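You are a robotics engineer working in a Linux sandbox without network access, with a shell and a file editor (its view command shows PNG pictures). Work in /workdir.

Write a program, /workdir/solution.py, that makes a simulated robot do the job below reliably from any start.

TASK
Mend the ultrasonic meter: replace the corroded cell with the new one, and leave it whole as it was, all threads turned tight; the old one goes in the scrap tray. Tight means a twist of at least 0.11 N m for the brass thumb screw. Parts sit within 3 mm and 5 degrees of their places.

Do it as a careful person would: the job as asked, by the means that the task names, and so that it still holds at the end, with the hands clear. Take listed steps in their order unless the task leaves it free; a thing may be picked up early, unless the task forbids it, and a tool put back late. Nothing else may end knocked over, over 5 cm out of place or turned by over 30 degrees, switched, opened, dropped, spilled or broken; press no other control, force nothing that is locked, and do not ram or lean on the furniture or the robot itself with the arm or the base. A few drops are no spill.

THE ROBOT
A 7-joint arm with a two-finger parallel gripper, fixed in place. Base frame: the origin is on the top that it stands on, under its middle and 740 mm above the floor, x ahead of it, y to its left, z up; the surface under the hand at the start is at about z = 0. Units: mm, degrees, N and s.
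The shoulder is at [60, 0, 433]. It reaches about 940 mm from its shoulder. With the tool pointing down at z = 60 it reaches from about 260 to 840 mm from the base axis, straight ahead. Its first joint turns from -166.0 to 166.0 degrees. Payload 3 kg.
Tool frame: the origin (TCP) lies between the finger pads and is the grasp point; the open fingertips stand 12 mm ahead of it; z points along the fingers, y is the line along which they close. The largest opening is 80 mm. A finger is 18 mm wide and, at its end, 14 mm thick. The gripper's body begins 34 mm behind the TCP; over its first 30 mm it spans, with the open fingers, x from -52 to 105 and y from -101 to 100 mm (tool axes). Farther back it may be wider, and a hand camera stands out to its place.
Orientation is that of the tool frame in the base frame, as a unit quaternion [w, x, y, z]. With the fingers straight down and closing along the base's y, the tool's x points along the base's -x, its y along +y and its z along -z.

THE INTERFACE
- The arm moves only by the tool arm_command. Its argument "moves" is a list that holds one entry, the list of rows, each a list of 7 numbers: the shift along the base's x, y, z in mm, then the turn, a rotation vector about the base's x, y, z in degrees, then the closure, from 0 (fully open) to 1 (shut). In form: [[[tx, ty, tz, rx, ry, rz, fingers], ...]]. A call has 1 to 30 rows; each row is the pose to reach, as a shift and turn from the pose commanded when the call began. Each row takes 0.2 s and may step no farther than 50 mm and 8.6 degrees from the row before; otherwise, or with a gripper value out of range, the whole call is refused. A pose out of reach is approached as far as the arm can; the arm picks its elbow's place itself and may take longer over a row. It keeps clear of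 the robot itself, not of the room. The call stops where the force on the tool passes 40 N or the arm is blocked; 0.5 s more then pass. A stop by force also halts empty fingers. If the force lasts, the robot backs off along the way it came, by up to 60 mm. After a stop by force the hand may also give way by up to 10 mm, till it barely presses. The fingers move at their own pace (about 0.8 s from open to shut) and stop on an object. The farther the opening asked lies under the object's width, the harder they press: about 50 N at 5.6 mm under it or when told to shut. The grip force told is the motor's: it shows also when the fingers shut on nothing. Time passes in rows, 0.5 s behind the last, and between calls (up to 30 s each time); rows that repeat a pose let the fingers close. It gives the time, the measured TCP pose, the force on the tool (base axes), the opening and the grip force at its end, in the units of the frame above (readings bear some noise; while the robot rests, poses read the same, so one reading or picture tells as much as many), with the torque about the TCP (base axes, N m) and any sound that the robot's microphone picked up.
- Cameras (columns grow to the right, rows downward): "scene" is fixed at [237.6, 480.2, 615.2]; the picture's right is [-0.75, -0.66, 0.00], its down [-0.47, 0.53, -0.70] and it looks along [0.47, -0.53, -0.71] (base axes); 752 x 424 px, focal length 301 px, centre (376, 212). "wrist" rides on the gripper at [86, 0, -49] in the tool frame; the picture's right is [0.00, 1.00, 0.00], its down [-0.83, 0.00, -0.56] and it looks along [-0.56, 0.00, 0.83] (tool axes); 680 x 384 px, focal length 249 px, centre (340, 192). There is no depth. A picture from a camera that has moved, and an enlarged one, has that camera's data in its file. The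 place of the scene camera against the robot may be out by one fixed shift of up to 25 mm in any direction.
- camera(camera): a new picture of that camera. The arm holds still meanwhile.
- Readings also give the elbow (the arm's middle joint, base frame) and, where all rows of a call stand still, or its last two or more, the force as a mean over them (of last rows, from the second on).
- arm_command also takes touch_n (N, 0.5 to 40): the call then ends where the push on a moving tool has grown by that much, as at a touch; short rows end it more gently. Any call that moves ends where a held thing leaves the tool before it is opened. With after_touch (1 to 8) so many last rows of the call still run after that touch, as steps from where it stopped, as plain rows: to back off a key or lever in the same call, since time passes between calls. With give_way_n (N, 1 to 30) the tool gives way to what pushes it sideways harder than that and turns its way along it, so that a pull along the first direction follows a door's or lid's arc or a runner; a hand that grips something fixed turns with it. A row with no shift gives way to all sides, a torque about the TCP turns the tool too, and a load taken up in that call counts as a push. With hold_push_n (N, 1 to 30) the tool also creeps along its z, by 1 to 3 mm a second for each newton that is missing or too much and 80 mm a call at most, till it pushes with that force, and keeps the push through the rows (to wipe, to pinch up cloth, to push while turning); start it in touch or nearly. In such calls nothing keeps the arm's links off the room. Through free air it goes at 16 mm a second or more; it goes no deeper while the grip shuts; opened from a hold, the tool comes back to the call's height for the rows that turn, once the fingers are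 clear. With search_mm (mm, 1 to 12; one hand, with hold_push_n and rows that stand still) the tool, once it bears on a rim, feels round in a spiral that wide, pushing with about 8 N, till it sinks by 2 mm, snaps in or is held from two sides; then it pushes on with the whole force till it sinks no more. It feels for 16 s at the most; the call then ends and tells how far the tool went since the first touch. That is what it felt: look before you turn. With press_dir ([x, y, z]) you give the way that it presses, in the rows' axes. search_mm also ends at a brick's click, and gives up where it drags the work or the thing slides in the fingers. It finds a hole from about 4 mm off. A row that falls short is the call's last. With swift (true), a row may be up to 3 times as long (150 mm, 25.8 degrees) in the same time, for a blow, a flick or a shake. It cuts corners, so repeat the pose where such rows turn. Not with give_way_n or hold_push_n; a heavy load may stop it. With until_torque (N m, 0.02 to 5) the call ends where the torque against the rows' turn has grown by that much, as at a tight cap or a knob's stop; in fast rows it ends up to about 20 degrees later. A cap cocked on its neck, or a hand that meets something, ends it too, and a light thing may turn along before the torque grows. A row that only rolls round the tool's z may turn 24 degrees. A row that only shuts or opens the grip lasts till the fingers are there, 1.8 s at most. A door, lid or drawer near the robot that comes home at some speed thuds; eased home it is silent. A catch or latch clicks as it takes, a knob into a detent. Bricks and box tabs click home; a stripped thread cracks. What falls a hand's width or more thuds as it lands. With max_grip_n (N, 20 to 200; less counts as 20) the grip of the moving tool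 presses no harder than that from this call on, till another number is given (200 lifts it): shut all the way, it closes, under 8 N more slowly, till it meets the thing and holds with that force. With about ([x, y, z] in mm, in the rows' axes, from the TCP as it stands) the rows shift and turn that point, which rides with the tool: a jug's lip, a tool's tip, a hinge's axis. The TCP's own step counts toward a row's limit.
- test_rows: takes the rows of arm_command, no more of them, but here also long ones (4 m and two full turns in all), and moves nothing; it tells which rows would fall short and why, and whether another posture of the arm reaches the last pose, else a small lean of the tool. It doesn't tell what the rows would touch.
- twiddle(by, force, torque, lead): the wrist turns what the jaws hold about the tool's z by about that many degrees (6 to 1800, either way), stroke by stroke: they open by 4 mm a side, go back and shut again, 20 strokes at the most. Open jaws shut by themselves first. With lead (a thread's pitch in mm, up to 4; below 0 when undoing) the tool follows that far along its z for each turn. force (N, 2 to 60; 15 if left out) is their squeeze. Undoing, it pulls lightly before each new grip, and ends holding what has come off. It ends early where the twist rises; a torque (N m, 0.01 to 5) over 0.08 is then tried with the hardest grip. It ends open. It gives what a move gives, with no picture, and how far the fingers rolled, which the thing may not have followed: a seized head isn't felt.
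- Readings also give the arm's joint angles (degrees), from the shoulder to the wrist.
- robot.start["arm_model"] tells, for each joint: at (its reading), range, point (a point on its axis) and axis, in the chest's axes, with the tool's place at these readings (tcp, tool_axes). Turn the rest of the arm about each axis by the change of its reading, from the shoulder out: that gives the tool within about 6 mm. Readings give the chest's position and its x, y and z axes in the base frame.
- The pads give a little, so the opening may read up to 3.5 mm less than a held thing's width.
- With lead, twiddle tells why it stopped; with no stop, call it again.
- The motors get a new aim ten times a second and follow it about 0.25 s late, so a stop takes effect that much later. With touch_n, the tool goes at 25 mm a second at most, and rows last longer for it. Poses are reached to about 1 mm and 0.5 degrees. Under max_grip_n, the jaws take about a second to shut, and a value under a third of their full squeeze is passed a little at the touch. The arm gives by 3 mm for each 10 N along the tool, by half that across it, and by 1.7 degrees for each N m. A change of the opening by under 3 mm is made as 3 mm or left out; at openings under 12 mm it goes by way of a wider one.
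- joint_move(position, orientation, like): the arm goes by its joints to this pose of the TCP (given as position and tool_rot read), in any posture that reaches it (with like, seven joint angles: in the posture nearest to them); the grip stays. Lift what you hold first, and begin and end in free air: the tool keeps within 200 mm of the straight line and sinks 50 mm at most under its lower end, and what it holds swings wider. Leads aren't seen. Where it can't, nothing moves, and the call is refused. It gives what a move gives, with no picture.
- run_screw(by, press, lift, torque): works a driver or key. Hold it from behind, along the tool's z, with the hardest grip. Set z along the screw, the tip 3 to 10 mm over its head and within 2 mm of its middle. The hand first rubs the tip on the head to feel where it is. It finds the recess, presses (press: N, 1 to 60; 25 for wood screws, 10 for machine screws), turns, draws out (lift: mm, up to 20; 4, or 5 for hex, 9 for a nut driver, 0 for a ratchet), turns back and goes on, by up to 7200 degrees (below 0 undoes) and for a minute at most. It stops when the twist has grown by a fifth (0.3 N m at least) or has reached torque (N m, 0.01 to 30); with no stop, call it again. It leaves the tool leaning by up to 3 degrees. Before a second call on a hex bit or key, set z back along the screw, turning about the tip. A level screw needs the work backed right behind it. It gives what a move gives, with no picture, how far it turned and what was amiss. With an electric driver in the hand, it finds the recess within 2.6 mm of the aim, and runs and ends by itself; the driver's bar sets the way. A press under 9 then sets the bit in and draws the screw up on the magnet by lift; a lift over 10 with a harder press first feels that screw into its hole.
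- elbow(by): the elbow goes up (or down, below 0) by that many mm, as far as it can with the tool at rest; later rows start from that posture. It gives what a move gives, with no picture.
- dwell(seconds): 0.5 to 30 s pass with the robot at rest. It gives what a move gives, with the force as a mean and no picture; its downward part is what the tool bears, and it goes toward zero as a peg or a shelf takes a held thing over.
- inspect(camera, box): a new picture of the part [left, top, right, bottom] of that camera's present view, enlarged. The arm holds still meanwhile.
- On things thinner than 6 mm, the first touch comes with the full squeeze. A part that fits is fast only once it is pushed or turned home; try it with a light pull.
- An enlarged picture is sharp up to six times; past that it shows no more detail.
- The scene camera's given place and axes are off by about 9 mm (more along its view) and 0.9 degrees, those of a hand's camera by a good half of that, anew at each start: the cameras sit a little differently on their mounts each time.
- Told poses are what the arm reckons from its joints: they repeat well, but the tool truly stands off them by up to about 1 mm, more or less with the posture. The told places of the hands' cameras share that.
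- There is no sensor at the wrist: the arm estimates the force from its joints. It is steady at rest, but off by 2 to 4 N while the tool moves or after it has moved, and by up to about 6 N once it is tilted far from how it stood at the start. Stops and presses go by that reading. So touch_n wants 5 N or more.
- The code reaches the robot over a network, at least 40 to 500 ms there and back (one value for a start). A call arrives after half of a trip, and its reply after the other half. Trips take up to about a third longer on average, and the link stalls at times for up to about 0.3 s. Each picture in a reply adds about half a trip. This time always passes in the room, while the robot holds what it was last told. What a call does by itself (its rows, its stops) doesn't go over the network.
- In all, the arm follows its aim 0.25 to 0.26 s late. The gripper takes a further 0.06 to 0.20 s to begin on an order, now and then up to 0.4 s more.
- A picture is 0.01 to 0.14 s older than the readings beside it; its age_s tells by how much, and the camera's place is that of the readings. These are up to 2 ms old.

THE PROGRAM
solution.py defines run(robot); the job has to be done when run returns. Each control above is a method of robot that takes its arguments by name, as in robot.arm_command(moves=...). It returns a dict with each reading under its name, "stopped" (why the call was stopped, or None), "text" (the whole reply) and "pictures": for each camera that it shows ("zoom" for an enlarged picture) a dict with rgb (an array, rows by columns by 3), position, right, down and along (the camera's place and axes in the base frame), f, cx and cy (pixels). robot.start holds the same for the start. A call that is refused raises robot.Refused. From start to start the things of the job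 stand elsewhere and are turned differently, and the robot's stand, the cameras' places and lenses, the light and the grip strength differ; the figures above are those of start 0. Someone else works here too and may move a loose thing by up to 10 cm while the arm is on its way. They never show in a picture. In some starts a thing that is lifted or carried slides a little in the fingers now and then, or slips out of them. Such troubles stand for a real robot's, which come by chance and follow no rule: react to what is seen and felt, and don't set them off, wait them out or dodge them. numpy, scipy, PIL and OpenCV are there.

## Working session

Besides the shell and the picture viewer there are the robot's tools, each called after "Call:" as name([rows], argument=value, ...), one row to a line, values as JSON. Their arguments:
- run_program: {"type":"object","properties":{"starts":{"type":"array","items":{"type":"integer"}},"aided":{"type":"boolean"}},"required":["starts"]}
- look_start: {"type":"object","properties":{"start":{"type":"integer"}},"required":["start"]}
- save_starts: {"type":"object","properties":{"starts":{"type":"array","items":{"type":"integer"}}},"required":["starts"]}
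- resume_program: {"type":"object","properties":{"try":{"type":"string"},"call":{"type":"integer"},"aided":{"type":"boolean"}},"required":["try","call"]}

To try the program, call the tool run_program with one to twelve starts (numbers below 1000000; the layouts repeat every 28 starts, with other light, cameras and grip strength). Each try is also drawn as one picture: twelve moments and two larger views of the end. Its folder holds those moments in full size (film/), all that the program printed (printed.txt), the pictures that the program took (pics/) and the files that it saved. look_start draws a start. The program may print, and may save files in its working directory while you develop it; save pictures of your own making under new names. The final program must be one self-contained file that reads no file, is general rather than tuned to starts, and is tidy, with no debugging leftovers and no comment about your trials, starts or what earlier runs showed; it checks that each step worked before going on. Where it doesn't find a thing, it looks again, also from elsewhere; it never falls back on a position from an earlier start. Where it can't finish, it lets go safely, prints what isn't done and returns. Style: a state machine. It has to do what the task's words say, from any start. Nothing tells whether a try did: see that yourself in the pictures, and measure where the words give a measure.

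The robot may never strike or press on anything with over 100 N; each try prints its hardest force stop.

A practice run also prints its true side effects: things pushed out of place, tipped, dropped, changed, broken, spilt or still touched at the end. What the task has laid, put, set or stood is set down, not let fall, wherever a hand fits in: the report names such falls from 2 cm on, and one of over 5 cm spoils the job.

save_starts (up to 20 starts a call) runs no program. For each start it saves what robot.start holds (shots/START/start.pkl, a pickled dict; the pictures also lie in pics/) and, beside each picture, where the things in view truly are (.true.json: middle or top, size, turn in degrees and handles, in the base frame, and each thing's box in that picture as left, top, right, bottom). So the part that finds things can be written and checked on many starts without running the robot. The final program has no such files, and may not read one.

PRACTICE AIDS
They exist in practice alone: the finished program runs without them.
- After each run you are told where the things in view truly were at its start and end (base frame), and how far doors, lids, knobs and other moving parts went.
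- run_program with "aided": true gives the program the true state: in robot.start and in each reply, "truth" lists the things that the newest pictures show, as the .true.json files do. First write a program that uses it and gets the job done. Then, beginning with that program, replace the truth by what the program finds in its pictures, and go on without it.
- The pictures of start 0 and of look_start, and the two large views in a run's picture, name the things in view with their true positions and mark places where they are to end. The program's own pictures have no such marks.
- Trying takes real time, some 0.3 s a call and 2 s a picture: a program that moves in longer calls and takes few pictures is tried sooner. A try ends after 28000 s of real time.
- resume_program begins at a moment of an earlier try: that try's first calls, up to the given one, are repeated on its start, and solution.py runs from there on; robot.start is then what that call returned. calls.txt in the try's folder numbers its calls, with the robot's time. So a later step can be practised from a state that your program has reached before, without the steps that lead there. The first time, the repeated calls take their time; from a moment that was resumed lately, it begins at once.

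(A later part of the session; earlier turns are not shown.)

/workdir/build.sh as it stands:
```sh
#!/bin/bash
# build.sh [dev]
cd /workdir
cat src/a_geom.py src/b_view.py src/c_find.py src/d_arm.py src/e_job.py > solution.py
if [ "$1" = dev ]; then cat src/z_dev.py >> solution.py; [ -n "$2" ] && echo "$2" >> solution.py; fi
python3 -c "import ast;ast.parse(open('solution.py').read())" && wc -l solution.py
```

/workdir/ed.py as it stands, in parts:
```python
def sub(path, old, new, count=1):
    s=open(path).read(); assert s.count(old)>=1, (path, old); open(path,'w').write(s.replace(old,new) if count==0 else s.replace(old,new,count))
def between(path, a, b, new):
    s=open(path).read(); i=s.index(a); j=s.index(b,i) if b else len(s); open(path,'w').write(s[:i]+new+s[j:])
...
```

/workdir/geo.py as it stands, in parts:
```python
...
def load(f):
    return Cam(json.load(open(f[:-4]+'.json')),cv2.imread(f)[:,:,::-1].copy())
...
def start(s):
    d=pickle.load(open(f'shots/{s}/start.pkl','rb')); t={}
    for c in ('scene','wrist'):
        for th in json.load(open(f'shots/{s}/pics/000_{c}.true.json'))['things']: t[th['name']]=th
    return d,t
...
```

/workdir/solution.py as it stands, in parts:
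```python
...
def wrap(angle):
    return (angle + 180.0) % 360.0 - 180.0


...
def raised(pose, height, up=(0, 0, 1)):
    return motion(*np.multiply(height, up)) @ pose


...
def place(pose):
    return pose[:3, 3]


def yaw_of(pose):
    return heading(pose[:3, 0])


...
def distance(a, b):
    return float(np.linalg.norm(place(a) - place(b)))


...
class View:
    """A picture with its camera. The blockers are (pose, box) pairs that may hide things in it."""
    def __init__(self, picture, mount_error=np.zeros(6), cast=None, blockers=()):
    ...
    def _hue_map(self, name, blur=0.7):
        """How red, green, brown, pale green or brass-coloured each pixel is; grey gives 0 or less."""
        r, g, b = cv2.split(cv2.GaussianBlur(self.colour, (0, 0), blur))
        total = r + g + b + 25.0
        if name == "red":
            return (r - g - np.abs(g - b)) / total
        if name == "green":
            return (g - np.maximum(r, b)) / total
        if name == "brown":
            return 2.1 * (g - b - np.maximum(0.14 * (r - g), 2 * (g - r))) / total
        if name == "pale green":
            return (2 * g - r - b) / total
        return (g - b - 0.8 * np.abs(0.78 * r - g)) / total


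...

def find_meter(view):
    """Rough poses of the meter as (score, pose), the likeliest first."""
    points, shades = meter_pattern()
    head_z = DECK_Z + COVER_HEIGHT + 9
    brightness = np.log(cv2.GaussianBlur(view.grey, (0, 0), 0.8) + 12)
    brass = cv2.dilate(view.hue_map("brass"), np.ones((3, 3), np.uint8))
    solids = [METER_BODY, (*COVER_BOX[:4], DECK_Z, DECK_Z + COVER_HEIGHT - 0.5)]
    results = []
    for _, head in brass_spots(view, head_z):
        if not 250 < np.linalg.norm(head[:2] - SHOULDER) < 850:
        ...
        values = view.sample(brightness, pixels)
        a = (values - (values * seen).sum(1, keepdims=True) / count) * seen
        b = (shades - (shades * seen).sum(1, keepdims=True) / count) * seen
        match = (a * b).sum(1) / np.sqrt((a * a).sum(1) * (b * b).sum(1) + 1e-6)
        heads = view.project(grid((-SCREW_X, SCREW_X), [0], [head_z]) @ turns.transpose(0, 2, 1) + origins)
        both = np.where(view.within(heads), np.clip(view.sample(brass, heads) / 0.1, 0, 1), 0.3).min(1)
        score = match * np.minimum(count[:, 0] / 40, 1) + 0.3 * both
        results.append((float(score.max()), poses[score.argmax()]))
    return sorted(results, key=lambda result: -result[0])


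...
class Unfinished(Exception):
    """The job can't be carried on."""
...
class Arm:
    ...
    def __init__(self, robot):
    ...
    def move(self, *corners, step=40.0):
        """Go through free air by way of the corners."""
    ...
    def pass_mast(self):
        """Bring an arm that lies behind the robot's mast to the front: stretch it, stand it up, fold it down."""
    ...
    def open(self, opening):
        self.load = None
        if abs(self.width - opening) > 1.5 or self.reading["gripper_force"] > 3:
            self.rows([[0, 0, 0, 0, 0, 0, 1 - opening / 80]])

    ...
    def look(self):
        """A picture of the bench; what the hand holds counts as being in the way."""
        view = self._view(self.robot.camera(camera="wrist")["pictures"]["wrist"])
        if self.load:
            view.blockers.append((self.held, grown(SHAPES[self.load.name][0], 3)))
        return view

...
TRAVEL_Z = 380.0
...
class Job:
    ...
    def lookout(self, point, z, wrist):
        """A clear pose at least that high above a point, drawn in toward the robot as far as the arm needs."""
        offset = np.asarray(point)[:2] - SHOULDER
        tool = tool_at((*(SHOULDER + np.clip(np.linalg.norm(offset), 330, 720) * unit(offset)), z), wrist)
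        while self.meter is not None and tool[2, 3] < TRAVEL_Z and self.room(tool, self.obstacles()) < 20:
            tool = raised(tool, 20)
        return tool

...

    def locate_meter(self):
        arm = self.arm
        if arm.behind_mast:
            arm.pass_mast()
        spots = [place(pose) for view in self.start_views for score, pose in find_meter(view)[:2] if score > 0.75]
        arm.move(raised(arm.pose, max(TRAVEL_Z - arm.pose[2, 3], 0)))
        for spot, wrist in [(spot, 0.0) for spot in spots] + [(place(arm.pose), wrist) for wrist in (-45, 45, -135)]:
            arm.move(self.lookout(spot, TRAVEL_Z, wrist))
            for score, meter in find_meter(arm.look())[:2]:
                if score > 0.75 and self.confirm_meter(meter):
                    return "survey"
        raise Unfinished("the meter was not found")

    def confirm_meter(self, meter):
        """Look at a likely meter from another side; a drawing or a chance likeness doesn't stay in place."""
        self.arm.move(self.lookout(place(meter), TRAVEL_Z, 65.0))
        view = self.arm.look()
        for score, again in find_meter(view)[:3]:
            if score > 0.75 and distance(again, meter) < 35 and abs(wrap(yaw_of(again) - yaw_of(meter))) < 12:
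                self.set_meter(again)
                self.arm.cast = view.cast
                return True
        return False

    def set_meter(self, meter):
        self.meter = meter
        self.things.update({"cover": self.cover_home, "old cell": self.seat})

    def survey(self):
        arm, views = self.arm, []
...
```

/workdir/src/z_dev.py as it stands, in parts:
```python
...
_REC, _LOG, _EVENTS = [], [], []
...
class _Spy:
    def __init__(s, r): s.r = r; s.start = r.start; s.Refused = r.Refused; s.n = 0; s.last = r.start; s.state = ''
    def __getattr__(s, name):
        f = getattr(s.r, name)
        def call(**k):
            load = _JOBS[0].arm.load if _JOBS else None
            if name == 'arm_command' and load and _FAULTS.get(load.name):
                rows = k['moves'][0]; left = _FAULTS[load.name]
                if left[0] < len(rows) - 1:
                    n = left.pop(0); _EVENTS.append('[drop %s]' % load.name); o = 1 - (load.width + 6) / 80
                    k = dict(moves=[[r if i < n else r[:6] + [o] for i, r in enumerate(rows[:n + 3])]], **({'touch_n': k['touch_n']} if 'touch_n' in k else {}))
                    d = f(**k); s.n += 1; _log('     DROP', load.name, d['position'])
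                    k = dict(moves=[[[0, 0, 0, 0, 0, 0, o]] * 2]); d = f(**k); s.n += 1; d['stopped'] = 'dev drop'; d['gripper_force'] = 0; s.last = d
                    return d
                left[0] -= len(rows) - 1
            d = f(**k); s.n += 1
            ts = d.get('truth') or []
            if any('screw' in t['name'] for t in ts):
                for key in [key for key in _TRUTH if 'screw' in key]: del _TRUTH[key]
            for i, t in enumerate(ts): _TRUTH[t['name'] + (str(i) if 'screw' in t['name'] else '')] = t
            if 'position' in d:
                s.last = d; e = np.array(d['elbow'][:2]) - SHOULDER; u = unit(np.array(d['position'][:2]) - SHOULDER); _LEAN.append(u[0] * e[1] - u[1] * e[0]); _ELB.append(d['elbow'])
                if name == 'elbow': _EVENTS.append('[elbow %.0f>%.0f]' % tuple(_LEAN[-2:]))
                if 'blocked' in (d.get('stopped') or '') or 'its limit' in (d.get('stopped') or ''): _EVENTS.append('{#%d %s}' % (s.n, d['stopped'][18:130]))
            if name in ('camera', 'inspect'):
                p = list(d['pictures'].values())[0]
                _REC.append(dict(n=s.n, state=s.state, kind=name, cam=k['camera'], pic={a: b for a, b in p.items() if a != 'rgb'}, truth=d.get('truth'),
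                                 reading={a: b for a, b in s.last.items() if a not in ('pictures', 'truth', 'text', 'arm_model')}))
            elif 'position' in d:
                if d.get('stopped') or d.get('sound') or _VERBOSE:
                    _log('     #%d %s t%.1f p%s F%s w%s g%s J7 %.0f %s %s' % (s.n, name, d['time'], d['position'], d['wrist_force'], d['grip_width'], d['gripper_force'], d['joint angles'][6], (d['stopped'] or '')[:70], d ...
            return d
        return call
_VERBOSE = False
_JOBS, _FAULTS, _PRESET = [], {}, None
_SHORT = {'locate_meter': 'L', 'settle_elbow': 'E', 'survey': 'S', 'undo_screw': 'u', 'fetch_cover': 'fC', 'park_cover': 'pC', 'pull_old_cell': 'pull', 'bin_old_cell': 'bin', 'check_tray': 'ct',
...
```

```bash
cd /workdir && sed -n 200,420p src/c_find.py; sed -n 80,140p src/z_dev.py
```

```text
    return pose if miss < 6 else None


def cell_outline(view, pose):
    """The cell's two long sides, the rims of its ends and the edge of its red band, as far as they show."""
    eye = apply(inverse(pose), place(view.pose))
    toward, spread = np.arctan2(eye[2], eye[1]), np.arccos(min(CELL_RADIUS / np.hypot(*eye[1:]), 1.0))
    points, tangents = [], []
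    for angle, x in itertools.product((toward - spread, toward + spread), np.linspace(-22, 21, 14)):
        points.append((x, CELL_RADIUS * np.cos(angle), CELL_RADIUS * np.sin(angle)))
        tangents.append((1.0, 0.0, 0.0))
    for x, radius, far_side in ((CELL_BACK, CELL_RIM_RADIUS, eye[0] < CELL_BACK), (CELL_BAND, CELL_RADIUS, False),
                                (CELL_FRONT, CELL_RIM_RADIUS, eye[0] > CELL_FRONT)):
        for angle in toward + np.pi * far_side + np.linspace(-1.1, 1.1, 11):
            points.append((x, radius * np.cos(angle), radius * np.sin(angle)))
            tangents.append((0.0, -np.sin(angle), np.cos(angle)))
    seen = view.sees(apply(pose, points))
    return np.array(points)[seen], np.array(tangents)[seen]


def sleeve_patches(view, name):
    """The patches that have the hue of that cell's sleeve."""
    scale = view.f / max(view.pose[2, 3], 100.0)
    sleeve = (view.hue_map(SLEEVE_HUES[name]) > 0.06) & view.unblocked()
    return blobs(sleeve, max(100 * scale ** 2, 10), close=int(np.clip(4 * scale, 3, 25)))[:8]


def fit_sleeve(view, pixels, guess, slack):
    """Move a cell's pose until the part of its sleeve that faces the camera fills the patch."""
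    eye, band = apply(inverse(guess), place(view.pose)), ring(CELL_BAND, CELL_RADIUS)
    sleeve = np.vstack([ring(CELL_BACK, CELL_RADIUS), band[band[:, 1:] @ eye[1:] > 0]])
    return fit_hulls([(view, sleeve, pixels)], guess, slack)


def pixels_on_cell(view, pose, xs):
    """A row of pixels across the side of a cell that faces the camera, for each of those places along its axis."""
    _, y, z = apply(inverse(pose), place(view.pose))
    x, angle = grid(xs, np.arctan2(z, y) + np.linspace(-0.7, 0.7, 9)).T
    points = np.stack([x, CELL_RADIUS * np.cos(angle), CELL_RADIUS * np.sin(angle)], 1)
    return view.project(apply(pose, points)).reshape(len(xs), -1, 2)


def cell_likeness(view, name, pose):
    """How red the band is if that cell's colours show at a pose, else 0. The empty holder has them too, but darker."""
    band, sleeve = pixels_on_cell(view, pose, BAND_XS), pixels_on_cell(view, pose, SLEEVE_XS)
    red = np.percentile(view.sample(view.hue_map("red"), band), 70)
    tint = np.percentile(view.sample(view.hue_map(SLEEVE_HUES[name]), sleeve), 70)
    band_light, sleeve_light = (view.sample(view.colour, pixels).max(-1) + 1 for pixels in (band, sleeve))
    dark = np.percentile(sleeve_light / np.median(band_light, 0), 20) < (0.52 if pose[2, 3] > DECK_Z else 0.3)
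    return red if red > 0.1 and tint > 0.05 and not dark else 0


def resting_places(view, pixel, meter):
    """Where a cell seen at that pixel may lie: on the meter's top, and on its plate or else the table."""
    def above(box, z):
        point = view.on_plane(pixel, z)
        x, y, _ = apply(inverse(meter), point)
        return [point] if box[0] < x < box[1] and box[2] < y < box[3] else []

    on_table = view.on_plane(pixel, CELL_RADIUS + 2)
    if on_table is None:
        return []
    low = above(METER_PLATE, METER_PLATE[5] + CELL_RADIUS) or [on_table]
    return above(grown(METER_BODY, 12), CELL_SEAT_Z) + low * bool(view.sees(low[0], [(meter, METER_BODY)]))


def cell_guesses(view, name, meter, leaflet):
    """Rough poses for that cell: in or on the holder, and wherever a patch has the hue and shape of its sleeve."""
    guesses = [meter @ motion(z=z, rz=turn) for z, turn in grid((CELL_SEAT_Z, CELL_ON_CLIPS_Z), (0, 180))]
    for pixels in sleeve_patches(view, name):
        middle = (pixels.min(0) + pixels.max(0)) / 2
        for point in [] if shows_leaflet(view, middle, leaflet) else resting_places(view, middle, meter):
            if np.linalg.norm(point - place(meter)) < 520 and 120 < len(pixels) / view.scale(point) ** 2 < 1500:
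                fits = [fit_sleeve(view, pixels, level(*point, yaw) @ motion(x=4), (20, 20, 0.3, .01, 0.3, 40))
                        for yaw in range(0, 360, 60)]
                guesses += [pose for pose, miss in sorted(fits, key=lambda fit: fit[1])[:4] if miss < 4]
    return guesses


def find_cell(view, name, meter, leaflet, hints=()):
    """The pose of a lying cell, with x toward its red end, or None. The hints are further poses to try."""
    fits = []
    for guess in [*cell_guesses(view, name, meter, leaflet), *hints]:
        if view.sees(place(guess)):
            pose, share = fit_outline([view], cell_outline, guess, (4, 4, 1, .01, 2, 8), (3, 1.5, 1))
            likeness = cell_likeness(view, name, pose)
            if share > 0.55 and likeness:
                fits.append((share + likeness, pose))
    return max(fits, key=lambda fit: fit[0], default=(0, None))[1]


def fit_held_cell(view, guess):
    """The pose of the cell in the fingers, or None."""
    starts = grid((0, -4, 4, -8, 8), (0, -4, 4, -8), (0, -7, 7))
    return fit_near(view, cell_outline, guess, starts, (10, 0.7, 5, .01, 12, 0.7), (2.5, 1, 0.6), 0.65)


def cover_outline(view, pose):
    """The edges of the cover that face the camera and aren't hidden by the screws' heads."""
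    eye = apply(inverse(pose), place(view.pose))
    limits = np.reshape(COVER_BOX, (3, 2))
    faces = np.stack([eye < limits[:, 0] - 3, eye > limits[:, 1] + 3], 1)
    points, tangents = [], []
    for axis, a, b in ((0, 1, 2), (1, 0, 2), (2, 0, 1)):
        for i, j in itertools.product((0, 1), repeat=2):
            if faces[a, i] or faces[b, j]:
                edge = np.zeros(((16, 12, 6)[axis], 3))
                edge[:, axis] = np.linspace(limits[axis, 0] + 3, limits[axis, 1] - 3, len(edge))
                edge[:, a], edge[:, b] = limits[a, i], limits[b, j]
                points.append(edge)
                tangents.append(np.tile(np.eye(3)[axis], (len(edge), 1)))
    points, tangents = np.vstack(points), np.vstack(tangents)
    seen = view.sees(apply(pose, points), [(pose, box) for box in HEAD_BOXES])
    return points[seen], tangents[seen]


def fit_cover(view, guess, slack):
    """The pose of the cover near a guess, or None."""
    starts = grid((0, -7, 7), (0, -6, 6), (0, -9, 9))
    return fit_near(view, cover_outline, guess, starts, slack, (5, 2.5, 1, 0.6), 0.55)


def cover_evenness(view, pose):
    """The share of the cover's top and sides, as they would show at that pose, that has its face's shade."""
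    eye, along, even = apply(inverse(pose), place(view.pose)), np.linspace(-50, 50, 15), []
    faces = [grid(along, range(-18, 19, 6), [COVER_HEIGHT])] if eye[2] > COVER_HEIGHT + 5 else []
    faces += [grid(along, [y], range(5, 24, 6)) for y in COVER_BOX[2:4] if eye[1] / y > 1.7]
    for face in faces:
        points = apply(pose, face)
        shades = view.sample(view.grey, view.project(points))[view.sees(points, [(pose, box) for box in HEAD_BOXES])]
        if len(shades) > 4:
            even += list(np.abs(shades - np.median(shades)) < 0.15 * np.median(shades))
    return np.mean(even) if even else 0.0


def find_cover(view, last):
    """The pose of the cover, found by its two screw heads and turned about as it last was, or None."""
    head_z = COVER_HEIGHT + 11
    rests = [(0, head_z, (6, 6, 0.2, 0.2, 0.2, 5))]  # roll, the heads' height over the ground, slack
    rests += [(roll, COVER_WIDTH / 2, (6, 0.5, 6, 1, 5, 0.5)) for roll in (-90, 90)]
    eye, fits = place(view.pose), []
    spots = [view.on_plane((pixels.min(0) + pixels.max(0)) / 2, 0)
             for pixels in blobs(view.hue_map("brass") > 0.075, 12, close=3)[:8]]
    for a, b in itertools.combinations([spot for spot in spots if spot is not None], 2):
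        middle = eye + ((a + b) / 2 - eye) * 2 * SCREW_X / max(np.linalg.norm(a - b), 1.0)
        if not 5 < middle[2] < 165:
            continue
        yaw, pixel = yaw_of(last) + wrap(2 * (heading(b - a) - yaw_of(last))) / 2, view.project(middle)
        resting = [(view.on_plane(pixel, z + height), roll, slack, 0.05)
                   for roll, height, slack in rests for z in (0, DECK_Z, LCD_Z) if abs(middle[2] - height - z) < 20]
        tipped = [(middle, roll, (6, 6, 6, 6, 5, 5), 0) for roll in (0, -18, 18, -55, 55)]
        for point, roll, slack, favour in resting + tipped:
            guess = level(*point, yaw) @ motion(rx=roll) @ motion(z=-head_z)
            pose, share = fit_outline([view], cover_outline, guess, slack, (6, 3, 1.5, 1))
            heads = apply(pose, (0, 0, head_z))
            if (np.linalg.norm(view.project(heads) - pixel) < 7 * view.scale(heads) and abs(heads - middle)[2] < 20
                    and cover_evenness(view, pose) > 0.75):
                fits.append((pose, share + favour))
    pose, share = max(fits, key=lambda fit: fit[1], default=(None, 0))
    return pose if share > 0.55 else None
            init(self, r); P = {k: np.array(v) for k, v in _PRESET.items()}
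            self.set_meter(P['meter']); self.leaflet = P['leaflet']; self.arm.mount_error = P['mount']; self.arm.cast = P['cast']
            self.things.update({'scrap tray': P['tray'], 'new cell': P['cell']}); self.screws = {1: 'loose', -1: 'loose'}; self.surveyed = True
            self.arm.closure = 1 - self.arm.width / 80
        Job.__init__ = preset; Job.locate_meter = lambda self: 'choose_step'
    for name, f in list(vars(Job).items()):
        if callable(f) and f.__code__.co_argcount == 1 and not name.startswith('_') and name in _STATES:
            def wrap_(f, name):
                def g(self):
                    if not jobs: jobs.append(self)
                    spy.state = name; _EVENTS.append(_SHORT.get(name, name))
                    _log('%6.1f == %s (call %d)' % (self.arm.reading['time'], name, spy.n))
                    try: return f(self)
                    except Exception as e:
                        _EVENTS.append('!%s(%s)' % (type(e).__name__, str(e.args[0] if e.args else '')[:60]))
                        _log('       !! %s %s at %s' % (type(e).__name__, e.args[:1], [x.name + ':' + str(x.lineno) for x in _tb.extract_tb(e.__traceback__)][1:])); raise
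                return g
            setattr(Job, name, wrap_(f, name))
    try: _run(spy)
    finally:
        j = jobs[0]
        _log('END', _fmt(j.meter), _truth(['cover', 'screw', 'cell', 'tray']))
        open('log.txt', 'w').write('\n'.join(_LOG) + '\n'); print(' '.join(_EVENTS), '| lean %.0f..%.0f mast %.0f' % (min(_LEAN[18:] or [0]), max(_LEAN[18:] or [0]), min(np.hypot(e[0] + 166, e[1] - 181) for e in _ELB[18:] or _ELB)))
        _pk.dump(dict(rec=_REC, mount=j.arm.mount_error, cast=j.arm.cast, meter=j.meter, leaflet=j.leaflet, things=j.things, truth=_TRUTH), open('rec.pkl', 'wb'))
_STATES = [s for s in STATES if s != "choose_step"]
```

Call:
save_starts(starts=[4000,4001,4002,4003,4004,4005,4006,4007,4008,4009,4010,4011,4012,4013,4014,4015,4016,4017,4018,4019])

```text
shots/4000: start.pkl, pics/000_scene.true.json, pics/000_wrist.true.json
shots/4001: start.pkl, pics/000_scene.true.json, pics/000_wrist.true.json
shots/4002: start.pkl, pics/000_scene.true.json, pics/000_wrist.true.json
shots/4003: start.pkl, pics/000_scene.true.json, pics/000_wrist.true.json
shots/4004: start.pkl, pics/000_scene.true.json, pics/000_wrist.true.json
shots/4005: start.pkl, pics/000_scene.true.json, pics/000_wrist.true.json
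shots/4006: start.pkl, pics/000_scene.true.json, pics/000_wrist.true.json
shots/4007: start.pkl, pics/000_scene.true.json, pics/000_wrist.true.json
shots/4008: start.pkl, pics/000_scene.true.json, pics/000_wrist.true.json
shots/4009: start.pkl, pics/000_scene.true.json, pics/000_wrist.true.json
shots/4010: start.pkl, pics/000_scene.true.json, pics/000_wrist.true.json
shots/4011: start.pkl, pics/000_scene.true.json, pics/000_wrist.true.json
shots/4012: start.pkl, pics/000_scene.true.json, pics/000_wrist.true.json
shots/4013: start.pkl, pics/000_scene.true.json, pics/000_wrist.true.json
shots/4014: start.pkl, pics/000_scene.true.json, pics/000_wrist.true.json
shots/4015: start.pkl, pics/000_scene.true.json, pics/000_wrist.true.json
shots/4016: start.pkl, pics/000_scene.true.json, pics/000_wrist.true.json
shots/4017: start.pkl, pics/000_scene.true.json, pics/000_wrist.true.json
shots/4018: start.pkl, pics/000_scene.true.json, pics/000_wrist.true.json
shots/4019: start.pkl, pics/000_scene.true.json, pics/000_wrist.true.json
```

```bash
cd /workdir && cat > t36.py <<'EOF'
import glob,cv2,numpy as np,sys,os,re
seen={}
for d in sorted(glob.glob('runs/*_start*')):
    n=int(d.split('start')[1])
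    if os.path.exists(d+'/pics/000_scene.png') and len(glob.glob(d+'/pics/*.png'))>=4 and int(d[5:8])>=int(sys.argv[1]): seen.setdefault(n,[]).append(d)
rows=[]
def stats(p):
    out=[]
    for c in ('scene','wrist'):
        im=cv2.imread(p+'/pics/000_%s.png'%c).astype(float); g=im.mean(2)
        px=im[::4,::4].reshape(-1,3); px=px[(px.min(1)>35)&(px.max(1)<245)]
        cast=np.median(px/px.mean(1,keepdims=True),0)
        out+=[(im.min(2)>248).mean(),np.median(g),np.percentile(g,98),cast[2]-cast[0],cast[1]-1]
    return out
for n,ds in seen.items(): rows.append((n,'run',stats(ds[-1])))
for d in glob.glob('shots/*'):
    n=int(d.split('/')[1])
    if n not in seen: rows.append((n,'new',stats(d)))
print(len(rows),sum(r[1]=='run' for r in rows))
names=['s sat','s med','s p98','s r-b','s g','w sat','w med','w p98','w r-b','w g']
for i,nm in enumerate(names):
    r=sorted(rows,key=lambda r:r[2][i]); f=lambda r:'%d%s:%.2f'%(r[0],'*'*(r[1]=='new'),r[2][i])
    print(nm,'LOW',' '.join(map(f,r[:6])) if 'sat' not in nm else '','| med %.2f'%r[len(r)//2][2][i],'| HIGH',' '.join(map(f,r[::-1][:9])))
EOF
python3 t36.py 30
```

```text
282 161
s sat LOW  | med 0.01 | HIGH 3023:0.21 2011:0.12 1026:0.11 4007*:0.09 4001*:0.08 2004:0.07 4010*:0.07 190*:0.07 294*:0.06
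s med LOW 342*:70.00 207*:72.00 46*:72.00 2001:72.67 315*:79.00 14:79.67 | med 121.33 | HIGH 3023:185.33 31:172.00 1027:162.67 3006:161.00 4007*:160.67 1007:160.00 203*:158.67 507:158.33 371*:157.33
s p98 LOW 556:172.00 17:188.67 15:194.67 59:195.00 1023:195.00 248*:195.00 | med 243.67 | HIGH 258*:255.00 4*:255.00 4015*:255.00 123*:255.00 4007*:255.00 4001*:255.00 294*:255.00 67*:255.00 4000*:255.00
s r-b LOW 61:-0.11 119*:-0.11 3018:-0.11 534:-0.11 130*:-0.10 65:-0.10 | med 0.03 | HIGH 154*:0.25 3:0.25 510:0.18 315*:0.18 556:0.14 4005*:0.13 13:0.13 22:0.13 192*:0.13
s g LOW 154*:-0.04 18:-0.01 513:-0.01 4014*:-0.01 2003:-0.01 21:-0.01 | med 0.01 | HIGH 547:0.04 152*:0.03 108*:0.03 1025:0.03 73*:0.03 239*:0.03 1003:0.03 166*:0.03 4008*:0.03
w sat LOW  | med 0.00 | HIGH 535:0.15 553:0.13 23:0.12 126*:0.12 43*:0.11 50*:0.11 90*:0.10 106*:0.10 532:0.08
w med LOW 222*:79.67 4004*:80.33 3:83.33 152*:84.67 2014:86.67 58:87.00 | med 127.33 | HIGH 532:194.67 1001:184.33 2012:183.67 90*:176.33 535:174.33 37:174.33 3023:173.00 50*:171.67 43*:170.67
w p98 LOW 4004*:147.33 3:154.67 4010*:160.67 2020:166.67 210*:167.00 3021:171.00 | med 223.67 | HIGH 50*:255.00 43*:255.00 154*:255.00 126*:255.00 90*:255.00 106*:255.00 2013:255.00 1001:255.00 553:255.00
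w r-b LOW 61:-0.29 3011:-0.20 3007:-0.19 180*:-0.17 3013:-0.16 43*:-0.15 | med 0.01 | HIGH 1017:0.17 207*:0.17 4007*:0.17 60:0.16 12:0.16 546:0.16 83:0.16 1014:0.15 33:0.14
w g LOW 118*:-0.02 1017:-0.01 174*:-0.01 41:-0.01 259*:-0.01 287*:-0.01 | med 0.01 | HIGH 79*:0.04 314*:0.03 3023:0.03 152*:0.03 106*:0.03 26:0.03 29:0.03 1018:0.03 2000:0.03
```

```bash
cd /workdir && cat ed.py; cat > t37.py <<'EOF'
import json,glob,cv2,numpy as np,sys,pickle,os
from multiprocessing import Pool
from solution import *
def job(a):
    d,gain=a
    try: R=pickle.load(open(d+'/rec.pkl','rb'))
    except Exception: return []
    if R['meter'] is None: return []
    out=[]
    recs=[r for r in R['rec'] if r['kind']=='camera']
    n=sum(r['state'] in('locate_meter',) for r in recs)+3
    if not recs or recs[0]['state']!='locate_meter': return []
    fs=[f for f in sorted(glob.glob(d+'/pics/*_wrist.png'))][:n+1]
    for i,f in enumerate(fs):
        p=json.load(open(f[:-4]+'.json')); p['rgb']=np.clip(cv2.imread(f)[...,::-1]*gain,0,255).astype(np.uint8)
        c=find_meter(View(p))
        c=[(s,q) for s,q in c]
        ok=[distance(q,R['meter'])<30 and abs(wrap(yaw_of(q)-yaw_of(R['meter'])))<12 for s,q in c]
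        near=[distance(q,R['meter'])<90 for s,q in c]
        out.append((d,os.path.basename(f),i>=n-3,max([s for (s,q),o in zip(c,ok) if o],default=0),max([s for (s,q),o,nr in zip(c,ok,near) if not o and nr],default=0),max([s for (s,q),nr in zip(c,near) if not nr],default=0)))
    return out
if __name__=='__main__':
    seen={}
    for d in sorted(glob.glob('runs/*_start*')):
        if int(d[5:8])>=40 and os.path.exists(d+'/rec.pkl') and len(glob.glob(d+'/pics/*.png'))>25: seen[d.split('start')[1]]=d
    for gain in map(float,sys.argv[1:]):
        with Pool(os.cpu_count()) as P: res=sum(P.map(job,[(d,gain) for d in seen.values()]),[])
        c=[r for r in res if r[2]]
        print('gain',gain,len(seen),'starts',len(c),'centred views')
        t=np.array([r[3] for r in c]); print('  true pct',np.percentile(t,[1,3,5,10,25,50]).round(2),'<.75: %d  <.9: %d'%((t<.75).sum(),(t<.9).sum()))
        for k,nm in((4,'near wrong'),(5,'far wrong')):
            print('  ',nm,'centred',[(r[0][5:],r[1][:3],round(r[k],2),round(r[3],2)) for r in sorted(c,key=lambda r:-r[k])[:4]])
            print('  ',nm,'other',[(r[0][5:],r[1][:3],round(r[k],2),round(r[3],2)) for r in sorted([r for r in res if not r[2]],key=lambda r:-r[k])[:4]])
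EOF
nproc; time OMP_NUM_THREADS=1 python3 t37.py 1 1.4 0.6
```

```text
def sub(path, old, new, count=1):
    s=open(path).read(); assert s.count(old)>=1, (path, old); open(path,'w').write(s.replace(old,new) if count==0 else s.replace(old,new,count))
def between(path, a, b, new):
    s=open(path).read(); i=s.index(a); j=s.index(b,i) if b else len(s); open(path,'w').write(s[:i]+new+s[j:])
G,V,F,A,J,Z=('src/%s.py'%n for n in ('a_geom','b_view','c_find','d_arm','e_job','z_dev'))
2
gain 1.0 89 starts 356 centred views
  true pct [1.12 1.17 1.18 1.19 1.23 1.25] <.75: 0  <.9: 0
   near wrong centred [('070_start1026', '011', 1.08, 1.12), ('073_start2002', '012', 1.04, 1.14), ('067_start1022', '012', 0.98, 0.96), ('057_start552', '011', 0.83, 1.2)]
   near wrong other [('050_start538', '003', 1.1, 1.21), ('068_start1012', '000', 0.85, 0), ('073_start2002', '000', 0.75, 1.18), ('057_start552', '003', 0.72, 1.25)]
   far wrong centred [('057_start552', '013', 0.81, 1.26), ('050_start542', '013', 0.75, 1.28), ('050_start539', '014', 0.7, 1.25), ('070_start1015', '036', 0.69, 1.27)]
   far wrong other [('048_start531', '000', 0.66, 1.23), ('047_start58', '000', 0.63, 1.14), ('073_start2004', '000', 0.63, 0), ('048_start513', '000', 0.56, 0)]
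gain 1.4 89 starts 356 centred views
  true pct [0.9  0.99 1.02 1.1  1.18 1.23] <.75: 2  <.9: 4
   near wrong centred [('070_start1026', '011', 1.06, 0), ('073_start2002', '012', 1.0, 1.1), ('067_start1022', '012', 0.98, 0.96), ('056_start532', '011', 0.85, 0)]
   near wrong other [('068_start1012', '000', 0.84, 0), ('057_start552', '003', 0.75, 1.19), ('073_start2002', '000', 0.74, 1.17), ('070_start1017', '000', 0.73, 1.11)]
   far wrong centred [('050_start542', '013', 0.76, 1.26), ('057_start552', '013', 0.76, 1.24), ('070_start1015', '036', 0.72, 1.24), ('050_start539', '014', 0.7, 1.25)]
   far wrong other [('047_start59', '003', 0.67, 1.2), ('048_start531', '000', 0.66, 1.28), ('047_start58', '000', 0.63, 1.13), ('073_start2004', '000', 0.62, 0)]
gain 0.6 89 starts 356 centred views
  true pct [1.12 1.17 1.18 1.2  1.23 1.25] <.75: 1  <.9: 1
   near wrong centred [('070_start1026', '011', 1.08, 1.12), ('073_start2002', '012', 1.05, 1.15), ('067_start1022', '012', 1.0, 0), ('057_start552', '011', 0.84, 1.21)]
   near wrong other [('050_start538', '003', 1.1, 1.21), ('068_start1012', '000', 0.86, 0), ('073_start2002', '000', 0.75, 1.19), ('073_start2006', '000', 0.73, 1.2)]
   far wrong centred [('050_start542', '013', 0.76, 1.28), ('057_start552', '013', 0.75, 1.26), ('050_start539', '014', 0.7, 1.25), ('070_start1015', '036', 0.69, 1.27)]
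   far wrong other [('048_start531', '000', 0.67, 1.23), ('073_start2004', '000', 0.64, 0), ('067_start1022', '003', 0.47, 1.18), ('047_start56', '000', 0, 0)]
real	1m3.383s
user	1m50.709s
sys	0m7.168s
```

```bash
cd /workdir && cat > e_4.py <<'EOF'
from ed import *
between(J,"    def locate_meter(self):","    def set_meter(",'''    def locate_meter(self):
        arm = self.arm
        if arm.behind_mast:
            arm.pass_mast()
        arm.move(raised(arm.pose, max(TRAVEL_Z - arm.pose[2, 3], 0)))
        spots = [(place(pose), 0) for view in self.start_views for pose in find_meter(view, 0.75)[:2]]
        spots += [(place(arm.pose), wrist) for wrist in (-45, 45, -135, -90, 0, 70, -170)]
        for spot, wrist in spots:
            arm.move(self.lookout(spot, TRAVEL_Z, wrist))
            if any(self.confirm_meter(meter) for meter in find_meter(arm.look(), 0.75)[:2]):
                return "survey"
        raise Unfinished("the meter was not found")

    def confirm_meter(self, meter):
        """Look at a likely meter till two views agree; a drawing or a chance likeness doesn't stay in place."""
        earlier = [meter]
        for wrist in (65.0, -55.0, -170.0):
            self.arm.move(self.lookout(place(meter), TRAVEL_Z, wrist))
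            view = self.arm.look()
            found = find_meter(view, 0.9)[:3]
            for pose, other in itertools.product(found, earlier):
                if distance(pose, other) < 35 and abs(wrap(yaw_of(pose) - yaw_of(other))) < 12:
                    self.set_meter(pose)
                    self.arm.cast = view.cast
                    return True
            earlier += found
        return False

''')
sub(F,'''def find_meter(view):
    """Rough poses of the meter as (score, pose), the likeliest first."""''','''def find_meter(view, least_score):
    """Rough poses of what looks like the meter, the likeliest first. A plain view of it scores about 1.2."""''')
sub(F,"    return sorted(results, key=lambda result: -result[0])\n","    return [pose for score, pose in sorted(results, key=lambda result: -result[0]) if score > least_score]\n")
sub(V,"        return (g - b - 0.8 * np.abs(0.78 * r - g)) / total\n","""        burnt_out = r * self.cast[0] > 245  # there the true red may be any amount brighter
        return (g - b - 0.8 * np.maximum(0.78 * r - g, np.where(burnt_out, 0, g - 0.78 * r))) / total
""")
sub(Z,"    def __init__(s, r): s.r = r; s.start = r.start; s.Refused = r.Refused; s.n = 0; s.last = r.start; s.state = ''",
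"""    def __init__(s, r):
        s.r = r; s.start = r.start; s.Refused = r.Refused; s.n = 0; s.last = r.start; s.state = ''; s.gain = 1
        if _EXPOSE:
            s.gain = float(np.clip(_EXPOSE / np.median(np.asarray(r.start['pictures']['wrist']['rgb']).mean(2)), *_GAINS)); _EVENTS.append('[gain %.2f]' % s.gain); s.expose(s.start)
    def expose(s, d):
        for p in (d.get('pictures') or {}).values(): p['rgb'] = np.clip(np.asarray(p['rgb']) * s.gain, 0, 255).astype(np.uint8)""")
sub(Z,"            ts = d.get('truth') or []\n","            ts = d.get('truth') or []\n            if _EXPOSE: s.expose(d)\n")
sub(Z,"_VERBOSE = False\n","_VERBOSE, _EXPOSE, _GAINS = False, None, (0.6, 1.45)\n")
sub(Z,"truth=_TRUTH), open","truth=_TRUTH, gain=spy.gain), open")
EOF
python3 e_4.py && ./build.sh dev && grep -n "find_meter" src/*.py
cat > t35.py <<'EOF'
import json,glob,cv2,numpy as np,sys
from solution import *
d=sys.argv[1]
for f in sorted(glob.glob('runs/%s/pics/*.png'%d)):
    p=json.load(open(f[:-4]+'.json')); p['rgb']=cv2.imread(f)[...,::-1]
    v=View(p)
    print(f[-13:],[[(place(q)[:2].round().tolist(),round(yaw_of(q))) for q in find_meter(v,s)[:3]] for s in (.75,.9)])
EOF
python3 t35.py 077_start3023
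```

```text
1841 solution.py
src/c_find.py:31:def find_meter(view, least_score):
src/e_job.py:229:        spots = [(place(pose), 0) for view in self.start_views for pose in find_meter(view, 0.75)[:2]]
src/e_job.py:233:            if any(self.confirm_meter(meter) for meter in find_meter(arm.look(), 0.75)[:2]):
src/e_job.py:243:            found = find_meter(view, 0.9)[:3]
000_scene.png [[], []]
000_wrist.png [[([538.0, 248.0], -177)], [([538.0, 248.0], -177)]]
003_wrist.png [[([536.0, 238.0], -3), ([539.0, 232.0], -3)], [([536.0, 238.0], -3), ([539.0, 232.0], -3)]]
006_wrist.png [[([543.0, 254.0], 177), ([538.0, 249.0], 180)], [([543.0, 254.0], 177), ([538.0, 249.0], 180)]]
008_wrist.png [[([538.0, 250.0], 180), ([542.0, 253.0], 177)], [([538.0, 250.0], 180), ([542.0, 253.0], 177)]]
010_wrist.png [[([537.0, 246.0], 180)], [([537.0, 246.0], 180)]]
014_wrist.png [[], []]
```

Call:
run_program(starts=[3023,4007,4001,4010,190,294,203,342,207,222,4004,154], aided=true)

```text
start 3023: the program ran to its end; ended at 603 s after 254 calls; force stops 0; side effects: none; picture: runs/079_start3023/film.png
truly, at the start (base frame, mm): white battery cover middle [540.0, 242.0, 92.0], turned 180.0 degrees; new cell middle [386.0, 216.0, 12.0], turned 95.0 degrees; brass thumb screw middle [584.0, 242.0, 97.0], turned -180.0 degrees; brass thumb screw middle [496.0, 242.0, 97.0], turned -180.0 degrees; scrap tray top [770.0, 120.0, 4.0], turned 0.0 degrees
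truly, at the end (base frame, mm): white battery cover middle [540.0, 242.0, 92.0], turned 180.0 degrees; brass thumb screw middle [584.0, 242.0, 97.0], turned -31.0 degrees; brass thumb screw middle [496.0, 242.0, 97.0], turned -34.0 degrees; corroded cell middle [774.0, 115.0, 13.0], turned -58.0 degrees; scrap tray top [770.0, 118.0, 4.0], turned 1.0 degrees; leaflet middle [590.0, -79.0, 133.0], turned -174.0 degrees; scrap tray middle [770.0, 118.0, 15.0], turned -179.0 degrees
L S [elbow 34>34] [elbow 80>59] u u fC pC pull bin !Dropped(old cell) BACK fc !Stuck(the arm fell short) unwind_arm fc bin ct fc ins cc fC sC s s t t W | lean -128..155 mast 316

start 4007: the program ran to its end; ended at 583 s after 232 calls; force stops 0; side effects: none; picture: runs/079_start4007/film.png
truly, at the start (base frame, mm): white battery cover middle [490.0, 192.0, 92.0], turned 180.0 degrees; new cell middle [326.0, 258.0, 9.0], turned 14.0 degrees; brass thumb screw middle [534.0, 192.0, 97.0], turned -180.0 degrees; brass thumb screw middle [446.0, 192.0, 97.0], turned -180.0 degrees; scrap tray top [720.0, 70.0, 4.0], turned 0.0 degrees
truly, at the end (base frame, mm): white battery cover middle [489.0, 192.0, 92.0], turned -180.0 degrees; brass thumb screw middle [534.0, 192.0, 97.0], turned -29.0 degrees; brass thumb screw middle [446.0, 192.0, 97.0], turned -30.0 degrees; corroded cell middle [721.0, 76.0, 13.0], turned -180.0 degrees; scrap tray top [720.0, 70.0, 4.0], turned 0.0 degrees; leaflet middle [439.0, -116.0, 133.0], turned -175.0 degrees; scrap tray middle [720.0, 70.0, 15.0], turned 180.0 degrees
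L S [elbow 41>41] [elbow 93>75] u u fC pC pull bin ct fc ins cc fC sC s s t t W | lean -21..129 mast 302

start 4001: the program ran to its end; ended at 580 s after 232 calls; force stops 0; side effects: none; picture: runs/079_start4001/film.png
truly, at the start (base frame, mm): white battery cover middle [540.0, 242.0, 92.0], turned 180.0 degrees; new cell middle [400.0, 177.0, 9.0], turned 46.0 degrees; brass thumb screw middle [584.0, 242.0, 97.0], turned -180.0 degrees; brass thumb screw middle [496.0, 242.0, 97.0], turned -180.0 degrees; scrap tray top [770.0, 120.0, 4.0], turned 0.0 degrees
truly, at the end (base frame, mm): white battery cover middle [540.0, 242.0, 92.0], turned -180.0 degrees; brass thumb screw middle [584.0, 242.0, 97.0], turned -29.0 degrees; brass thumb screw middle [496.0, 242.0, 97.0], turned -29.0 degrees; corroded cell middle [769.0, 104.0, 13.0], turned -180.0 degrees; scrap tray top [770.0, 120.0, 4.0], turned 0.0 degrees; leaflet middle [460.0, -15.0, 133.0], turned 178.0 degrees; scrap tray middle [770.0, 120.0, 15.0], turned 180.0 degrees
L S [elbow 64>32] [elbow 68>43] u u fC pC pull bin ct fc ins cc fC sC s s t t W | lean -68..68 mast 360

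start 4010: the program ran to its end; ended at 655 s after 249 calls; force stops 0; side effects: none; picture: runs/079_start4010/film.png
truly, at the start (base frame, mm): white battery cover middle [105.0, 588.0, 92.0], turned -135.0 degrees; new cell middle [3.0, 473.0, 13.0], turned 16.0 degrees; brass thumb screw middle [136.0, 620.0, 97.0], turned -135.0 degrees; brass thumb screw middle [74.0, 557.0, 97.0], turned -135.0 degrees; scrap tray top [354.0, 665.0, 4.0], turned 45.0 degrees
truly, at the end (base frame, mm): white battery cover middle [105.0, 589.0, 92.0], turned -135.0 degrees; brass thumb screw middle [136.0, 620.0, 97.0], turned 15.0 degrees; brass thumb screw middle [74.0, 557.0, 97.0], turned 15.0 degrees; corroded cell middle [352.0, 663.0, 13.0], turned -135.0 degrees; scrap tray top [354.0, 665.0, 4.0], turned 45.0 degrees; scrap tray middle [354.0, 665.0, 15.0], turned -135.0 degrees; leaflet middle [409.0, 418.0, 133.0], turned -131.0 degrees
L S [elbow -138>-43] [elbow -69>-35] u u fC pC pull bin ct fc ins cc fC sC s s t t W | lean -165..48 mast 191

start 190: the program ran to its end; ended at 550 s after 244 calls; force stops 0; side effects: none; picture: runs/079_start190/film.png
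truly, at the start (base frame, mm): white battery cover middle [342.0, -540.0, 92.0], turned 90.0 degrees; new cell middle [347.0, -392.0, 13.0], turned -92.0 degrees; brass thumb screw middle [342.0, -584.0, 97.0], turned 90.0 degrees; brass thumb screw middle [342.0, -496.0, 97.0], turned 90.0 degrees; scrap tray top [220.0, -770.0, 4.0], turned -90.0 degrees
truly, at the end (base frame, mm): white battery cover middle [342.0, -541.0, 92.0], turned 90.0 degrees; brass thumb screw middle [342.0, -584.0, 97.0], turned -121.0 degrees; brass thumb screw middle [342.0, -496.0, 97.0], turned -120.0 degrees; corroded cell middle [221.0, -765.0, 13.0], turned 88.0 degrees; scrap tray top [220.0, -770.0, 4.0], turned -90.0 degrees; leaflet middle [18.0, -486.0, 133.0], turned 90.0 degrees; scrap tray middle [220.0, -770.0, 15.0], turned 90.0 degrees
L S [elbow 125>68] [elbow 36>36] [elbow 79>61] [elbow 99>50] u u fC pC pull bin ct fc fc ins cc fC sC s s t t W | lean -90..80 mast 446

start 294: the program ran to its end; ended at 547 s after 230 calls; force stops 0; side effects: none; picture: runs/079_start294/film.png
truly, at the start (base frame, mm): white battery cover middle [158.0, 490.0, 92.0], turned -90.0 degrees; new cell middle [64.0, 401.0, 9.0], turned 21.0 degrees; brass thumb screw middle [158.0, 534.0, 97.0], turned -90.0 degrees; brass thumb screw middle [158.0, 446.0, 97.0], turned -90.0 degrees; scrap tray top [280.0, 720.0, 4.0], turned 90.0 degrees; leaflet middle [493.0, 520.0, 133.0], turned -96.0 degrees
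truly, at the end (base frame, mm): white battery cover middle [159.0, 490.0, 92.0], turned -90.0 degrees; brass thumb screw middle [158.0, 534.0, 97.0], turned 62.0 degrees; brass thumb screw middle [158.0, 446.0, 97.0], turned 61.0 degrees; corroded cell middle [280.0, 717.0, 13.0], turned -89.0 degrees; scrap tray top [280.0, 720.0, 4.0], turned 90.0 degrees; scrap tray middle [280.0, 720.0, 15.0], turned -90.0 degrees; leaflet middle [493.0, 520.0, 133.0], turned -96.0 degrees
L S u u fC pC pull bin ct fc ins cc fC sC s s t t W | lean -80..61 mast 205

start 203: the program ran to its end; ended at 695 s after 276 calls; force stops 0; side effects: none; picture: runs/079_start203/film.png
truly, at the start (base frame, mm): white battery cover middle [105.0, 588.0, 92.0], turned -135.0 degrees; new cell middle [110.0, 457.0, 9.0], turned -146.0 degrees; brass thumb screw middle [136.0, 619.0, 97.0], turned -135.0 degrees; brass thumb screw middle [74.0, 557.0, 97.0], turned -135.0 degrees; scrap tray top [354.0, 665.0, 4.0], turned 45.0 degrees; leaflet middle [231.0, 378.0, 133.0], turned -131.0 degrees
truly, at the end (base frame, mm): white battery cover middle [105.0, 588.0, 92.0], turned -135.0 degrees; brass thumb screw middle [136.0, 619.0, 97.0], turned 17.0 degrees; brass thumb screw middle [74.0, 557.0, 97.0], turned 11.0 degrees; corroded cell middle [354.0, 662.0, 13.0], turned 135.0 degrees; leaflet middle [231.0, 378.0, 133.0], turned -131.0 degrees; scrap tray middle [354.0, 665.0, 15.0], turned -135.0 degrees
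L S [elbow -63>-31] u u fC pC pull bin ct fc !Blocked(the fingers find no room at the new cell) BACK fC pC fc ins lay_cell_down fc ins cc fC sC s s t t W | lean -123..34 mast 208

start 342: the program ran to its end; ended at 615 s after 246 calls; force stops 0; side effects: none; picture: runs/079_start342/film.png
truly, at the start (base frame, mm): white battery cover middle [105.0, 588.0, 92.0], turned -135.0 degrees; new cell middle [4.0, 472.0, 13.0], turned 16.0 degrees; brass thumb screw middle [137.0, 619.0, 97.0], turned -135.0 degrees; brass thumb screw middle [74.0, 557.0, 97.0], turned -135.0 degrees; scrap tray top [354.0, 664.0, 4.0], turned 45.0 degrees; leaflet middle [409.0, 417.0, 133.0], turned -131.0 degrees
truly, at the end (base frame, mm): white battery cover middle [105.0, 588.0, 92.0], turned -135.0 degrees; brass thumb screw middle [137.0, 619.0, 97.0], turned 19.0 degrees; brass thumb screw middle [74.0, 557.0, 97.0], turned 14.0 degrees; corroded cell middle [355.0, 664.0, 13.0], turned 45.0 degrees; scrap tray top [354.0, 664.0, 4.0], turned 45.0 degrees; scrap tray middle [354.0, 664.0, 15.0], turned -135.0 degrees; leaflet middle [409.0, 417.0, 133.0], turned -131.0 degrees
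L S u u fC pC pull bin bin ct fc ins cc fC sC s s t t W | lean -141..97 mast 151

start 207: the program ran to its end; ended at 588 s after 228 calls; force stops 0; side effects: none; picture: runs/079_start207/film.png
truly, at the start (base frame, mm): white battery cover middle [158.0, 490.0, 92.0], turned -90.0 degrees; new cell middle [184.0, 333.0, 12.0], turned -27.0 degrees; brass thumb screw middle [158.0, 534.0, 97.0], turned -90.0 degrees; brass thumb screw middle [158.0, 446.0, 97.0], turned -90.0 degrees; scrap tray top [280.0, 720.0, 4.0], turned 90.0 degrees; leaflet middle [475.0, 431.0, 133.0], turned -81.0 degrees
truly, at the end (base frame, mm): white battery cover middle [158.0, 491.0, 92.0], turned -90.0 degrees; brass thumb screw middle [158.0, 534.0, 97.0], turned 62.0 degrees; brass thumb screw middle [158.0, 446.0, 97.0], turned 53.0 degrees; corroded cell middle [277.0, 718.0, 13.0], turned -90.0 degrees; scrap tray top [280.0, 720.0, 4.0], turned 90.0 degrees; leaflet middle [475.0, 431.0, 133.0], turned -81.0 degrees; scrap tray middle [280.0, 720.0, 15.0], turned -90.0 degrees
L S u u fC pC pull bin ct fc ins cc fC sC s s t t W | lean -75..64 mast 212

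start 222: the program ran to its end; ended at 567 s after 229 calls; force stops 0; side effects: none; picture: runs/079_start222/film.png
truly, at the start (base frame, mm): white battery cover middle [588.0, -175.0, 92.0], turned 135.0 degrees; new cell middle [419.0, 32.0, 11.0], turned -103.0 degrees; brass thumb screw middle [620.0, -206.0, 97.0], turned 135.0 degrees; brass thumb screw middle [557.0, -144.0, 97.0], turned 135.0 degrees; scrap tray top [665.0, -424.0, 4.0], turned -45.0 degrees; leaflet middle [311.0, -308.0, 133.0], turned 138.0 degrees; scrap tray middle [665.0, -424.0, 15.0], turned 135.0 degrees
truly, at the end (base frame, mm): white battery cover middle [588.0, -175.0, 92.0], turned 135.0 degrees; brass thumb screw middle [620.0, -206.0, 97.0], turned -75.0 degrees; brass thumb screw middle [557.0, -144.0, 97.0], turned -75.0 degrees; corroded cell middle [658.0, -427.0, 13.0], turned 136.0 degrees; scrap tray top [665.0, -424.0, 4.0], turned -45.0 degrees; leaflet middle [311.0, -308.0, 133.0], turned 138.0 degrees; scrap tray middle [665.0, -424.0, 15.0], turned 135.0 degrees
L S u u fC pC pull bin ct fc ins cc fC sC slid4 s s t t W | lean -63..80 mast 389

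start 4004: the program ran to its end; ended at 682 s after 255 calls; force stops 0; side effects: none; picture: runs/079_start4004/film.png
truly, at the start (base frame, mm): white battery cover middle [540.0, 192.0, 92.0], turned 180.0 degrees; new cell middle [378.0, 320.0, 9.0], turned -49.0 degrees; brass thumb screw middle [584.0, 192.0, 97.0], turned -180.0 degrees; brass thumb screw middle [496.0, 192.0, 97.0], turned -180.0 degrees; scrap tray top [770.0, 70.0, 4.0], turned 0.0 degrees; leaflet middle [461.0, -140.0, 133.0], turned 178.0 degrees
truly, at the end (base frame, mm): white battery cover middle [540.0, 192.0, 92.0], turned 180.0 degrees; brass thumb screw middle [584.0, 192.0, 97.0], turned -32.0 degrees; brass thumb screw middle [496.0, 192.0, 97.0], turned -41.0 degrees; corroded cell middle [769.0, 71.0, 13.0], turned -180.0 degrees; scrap tray top [770.0, 70.0, 4.0], turned 0.0 degrees; scrap tray middle [770.0, 70.0, 15.0], turned -180.0 degrees; leaflet middle [461.0, -140.0, 133.0], turned 178.0 degrees
L S [elbow 49>49] [elbow 99>37] u u fC pC pull bin ct fc ins !Dropped(new cell) BACK fc ins lay_cell_down fc ins cc fC sC s s t t W | lean -83..172 mast 321

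start 154: the program ran to its end; ended at 536 s after 230 calls; force stops 0; side effects: none; picture: runs/079_start154/film.png
truly, at the start (base frame, mm): white battery cover middle [158.0, 490.0, 92.0], turned -90.0 degrees; new cell middle [64.0, 401.0, 9.0], turned 21.0 degrees; brass thumb screw middle [158.0, 534.0, 97.0], turned -90.0 degrees; brass thumb screw middle [158.0, 446.0, 97.0], turned -90.0 degrees; scrap tray top [280.0, 720.0, 4.0], turned 90.0 degrees
truly, at the end (base frame, mm): white battery cover middle [158.0, 490.0, 92.0], turned -90.0 degrees; brass thumb screw middle [158.0, 534.0, 97.0], turned 58.0 degrees; brass thumb screw middle [158.0, 446.0, 97.0], turned 53.0 degrees; corroded cell middle [279.0, 718.0, 13.0], turned -90.0 degrees; scrap tray top [280.0, 720.0, 4.0], turned 90.0 degrees; scrap tray middle [280.0, 720.0, 15.0], turned -90.0 degrees; leaflet middle [493.0, 520.0, 133.0], turned -96.0 degrees
L S u u fC pC pull bin ct fc ins cc fC sC s s t t W | lean -42..87 mast 184
```

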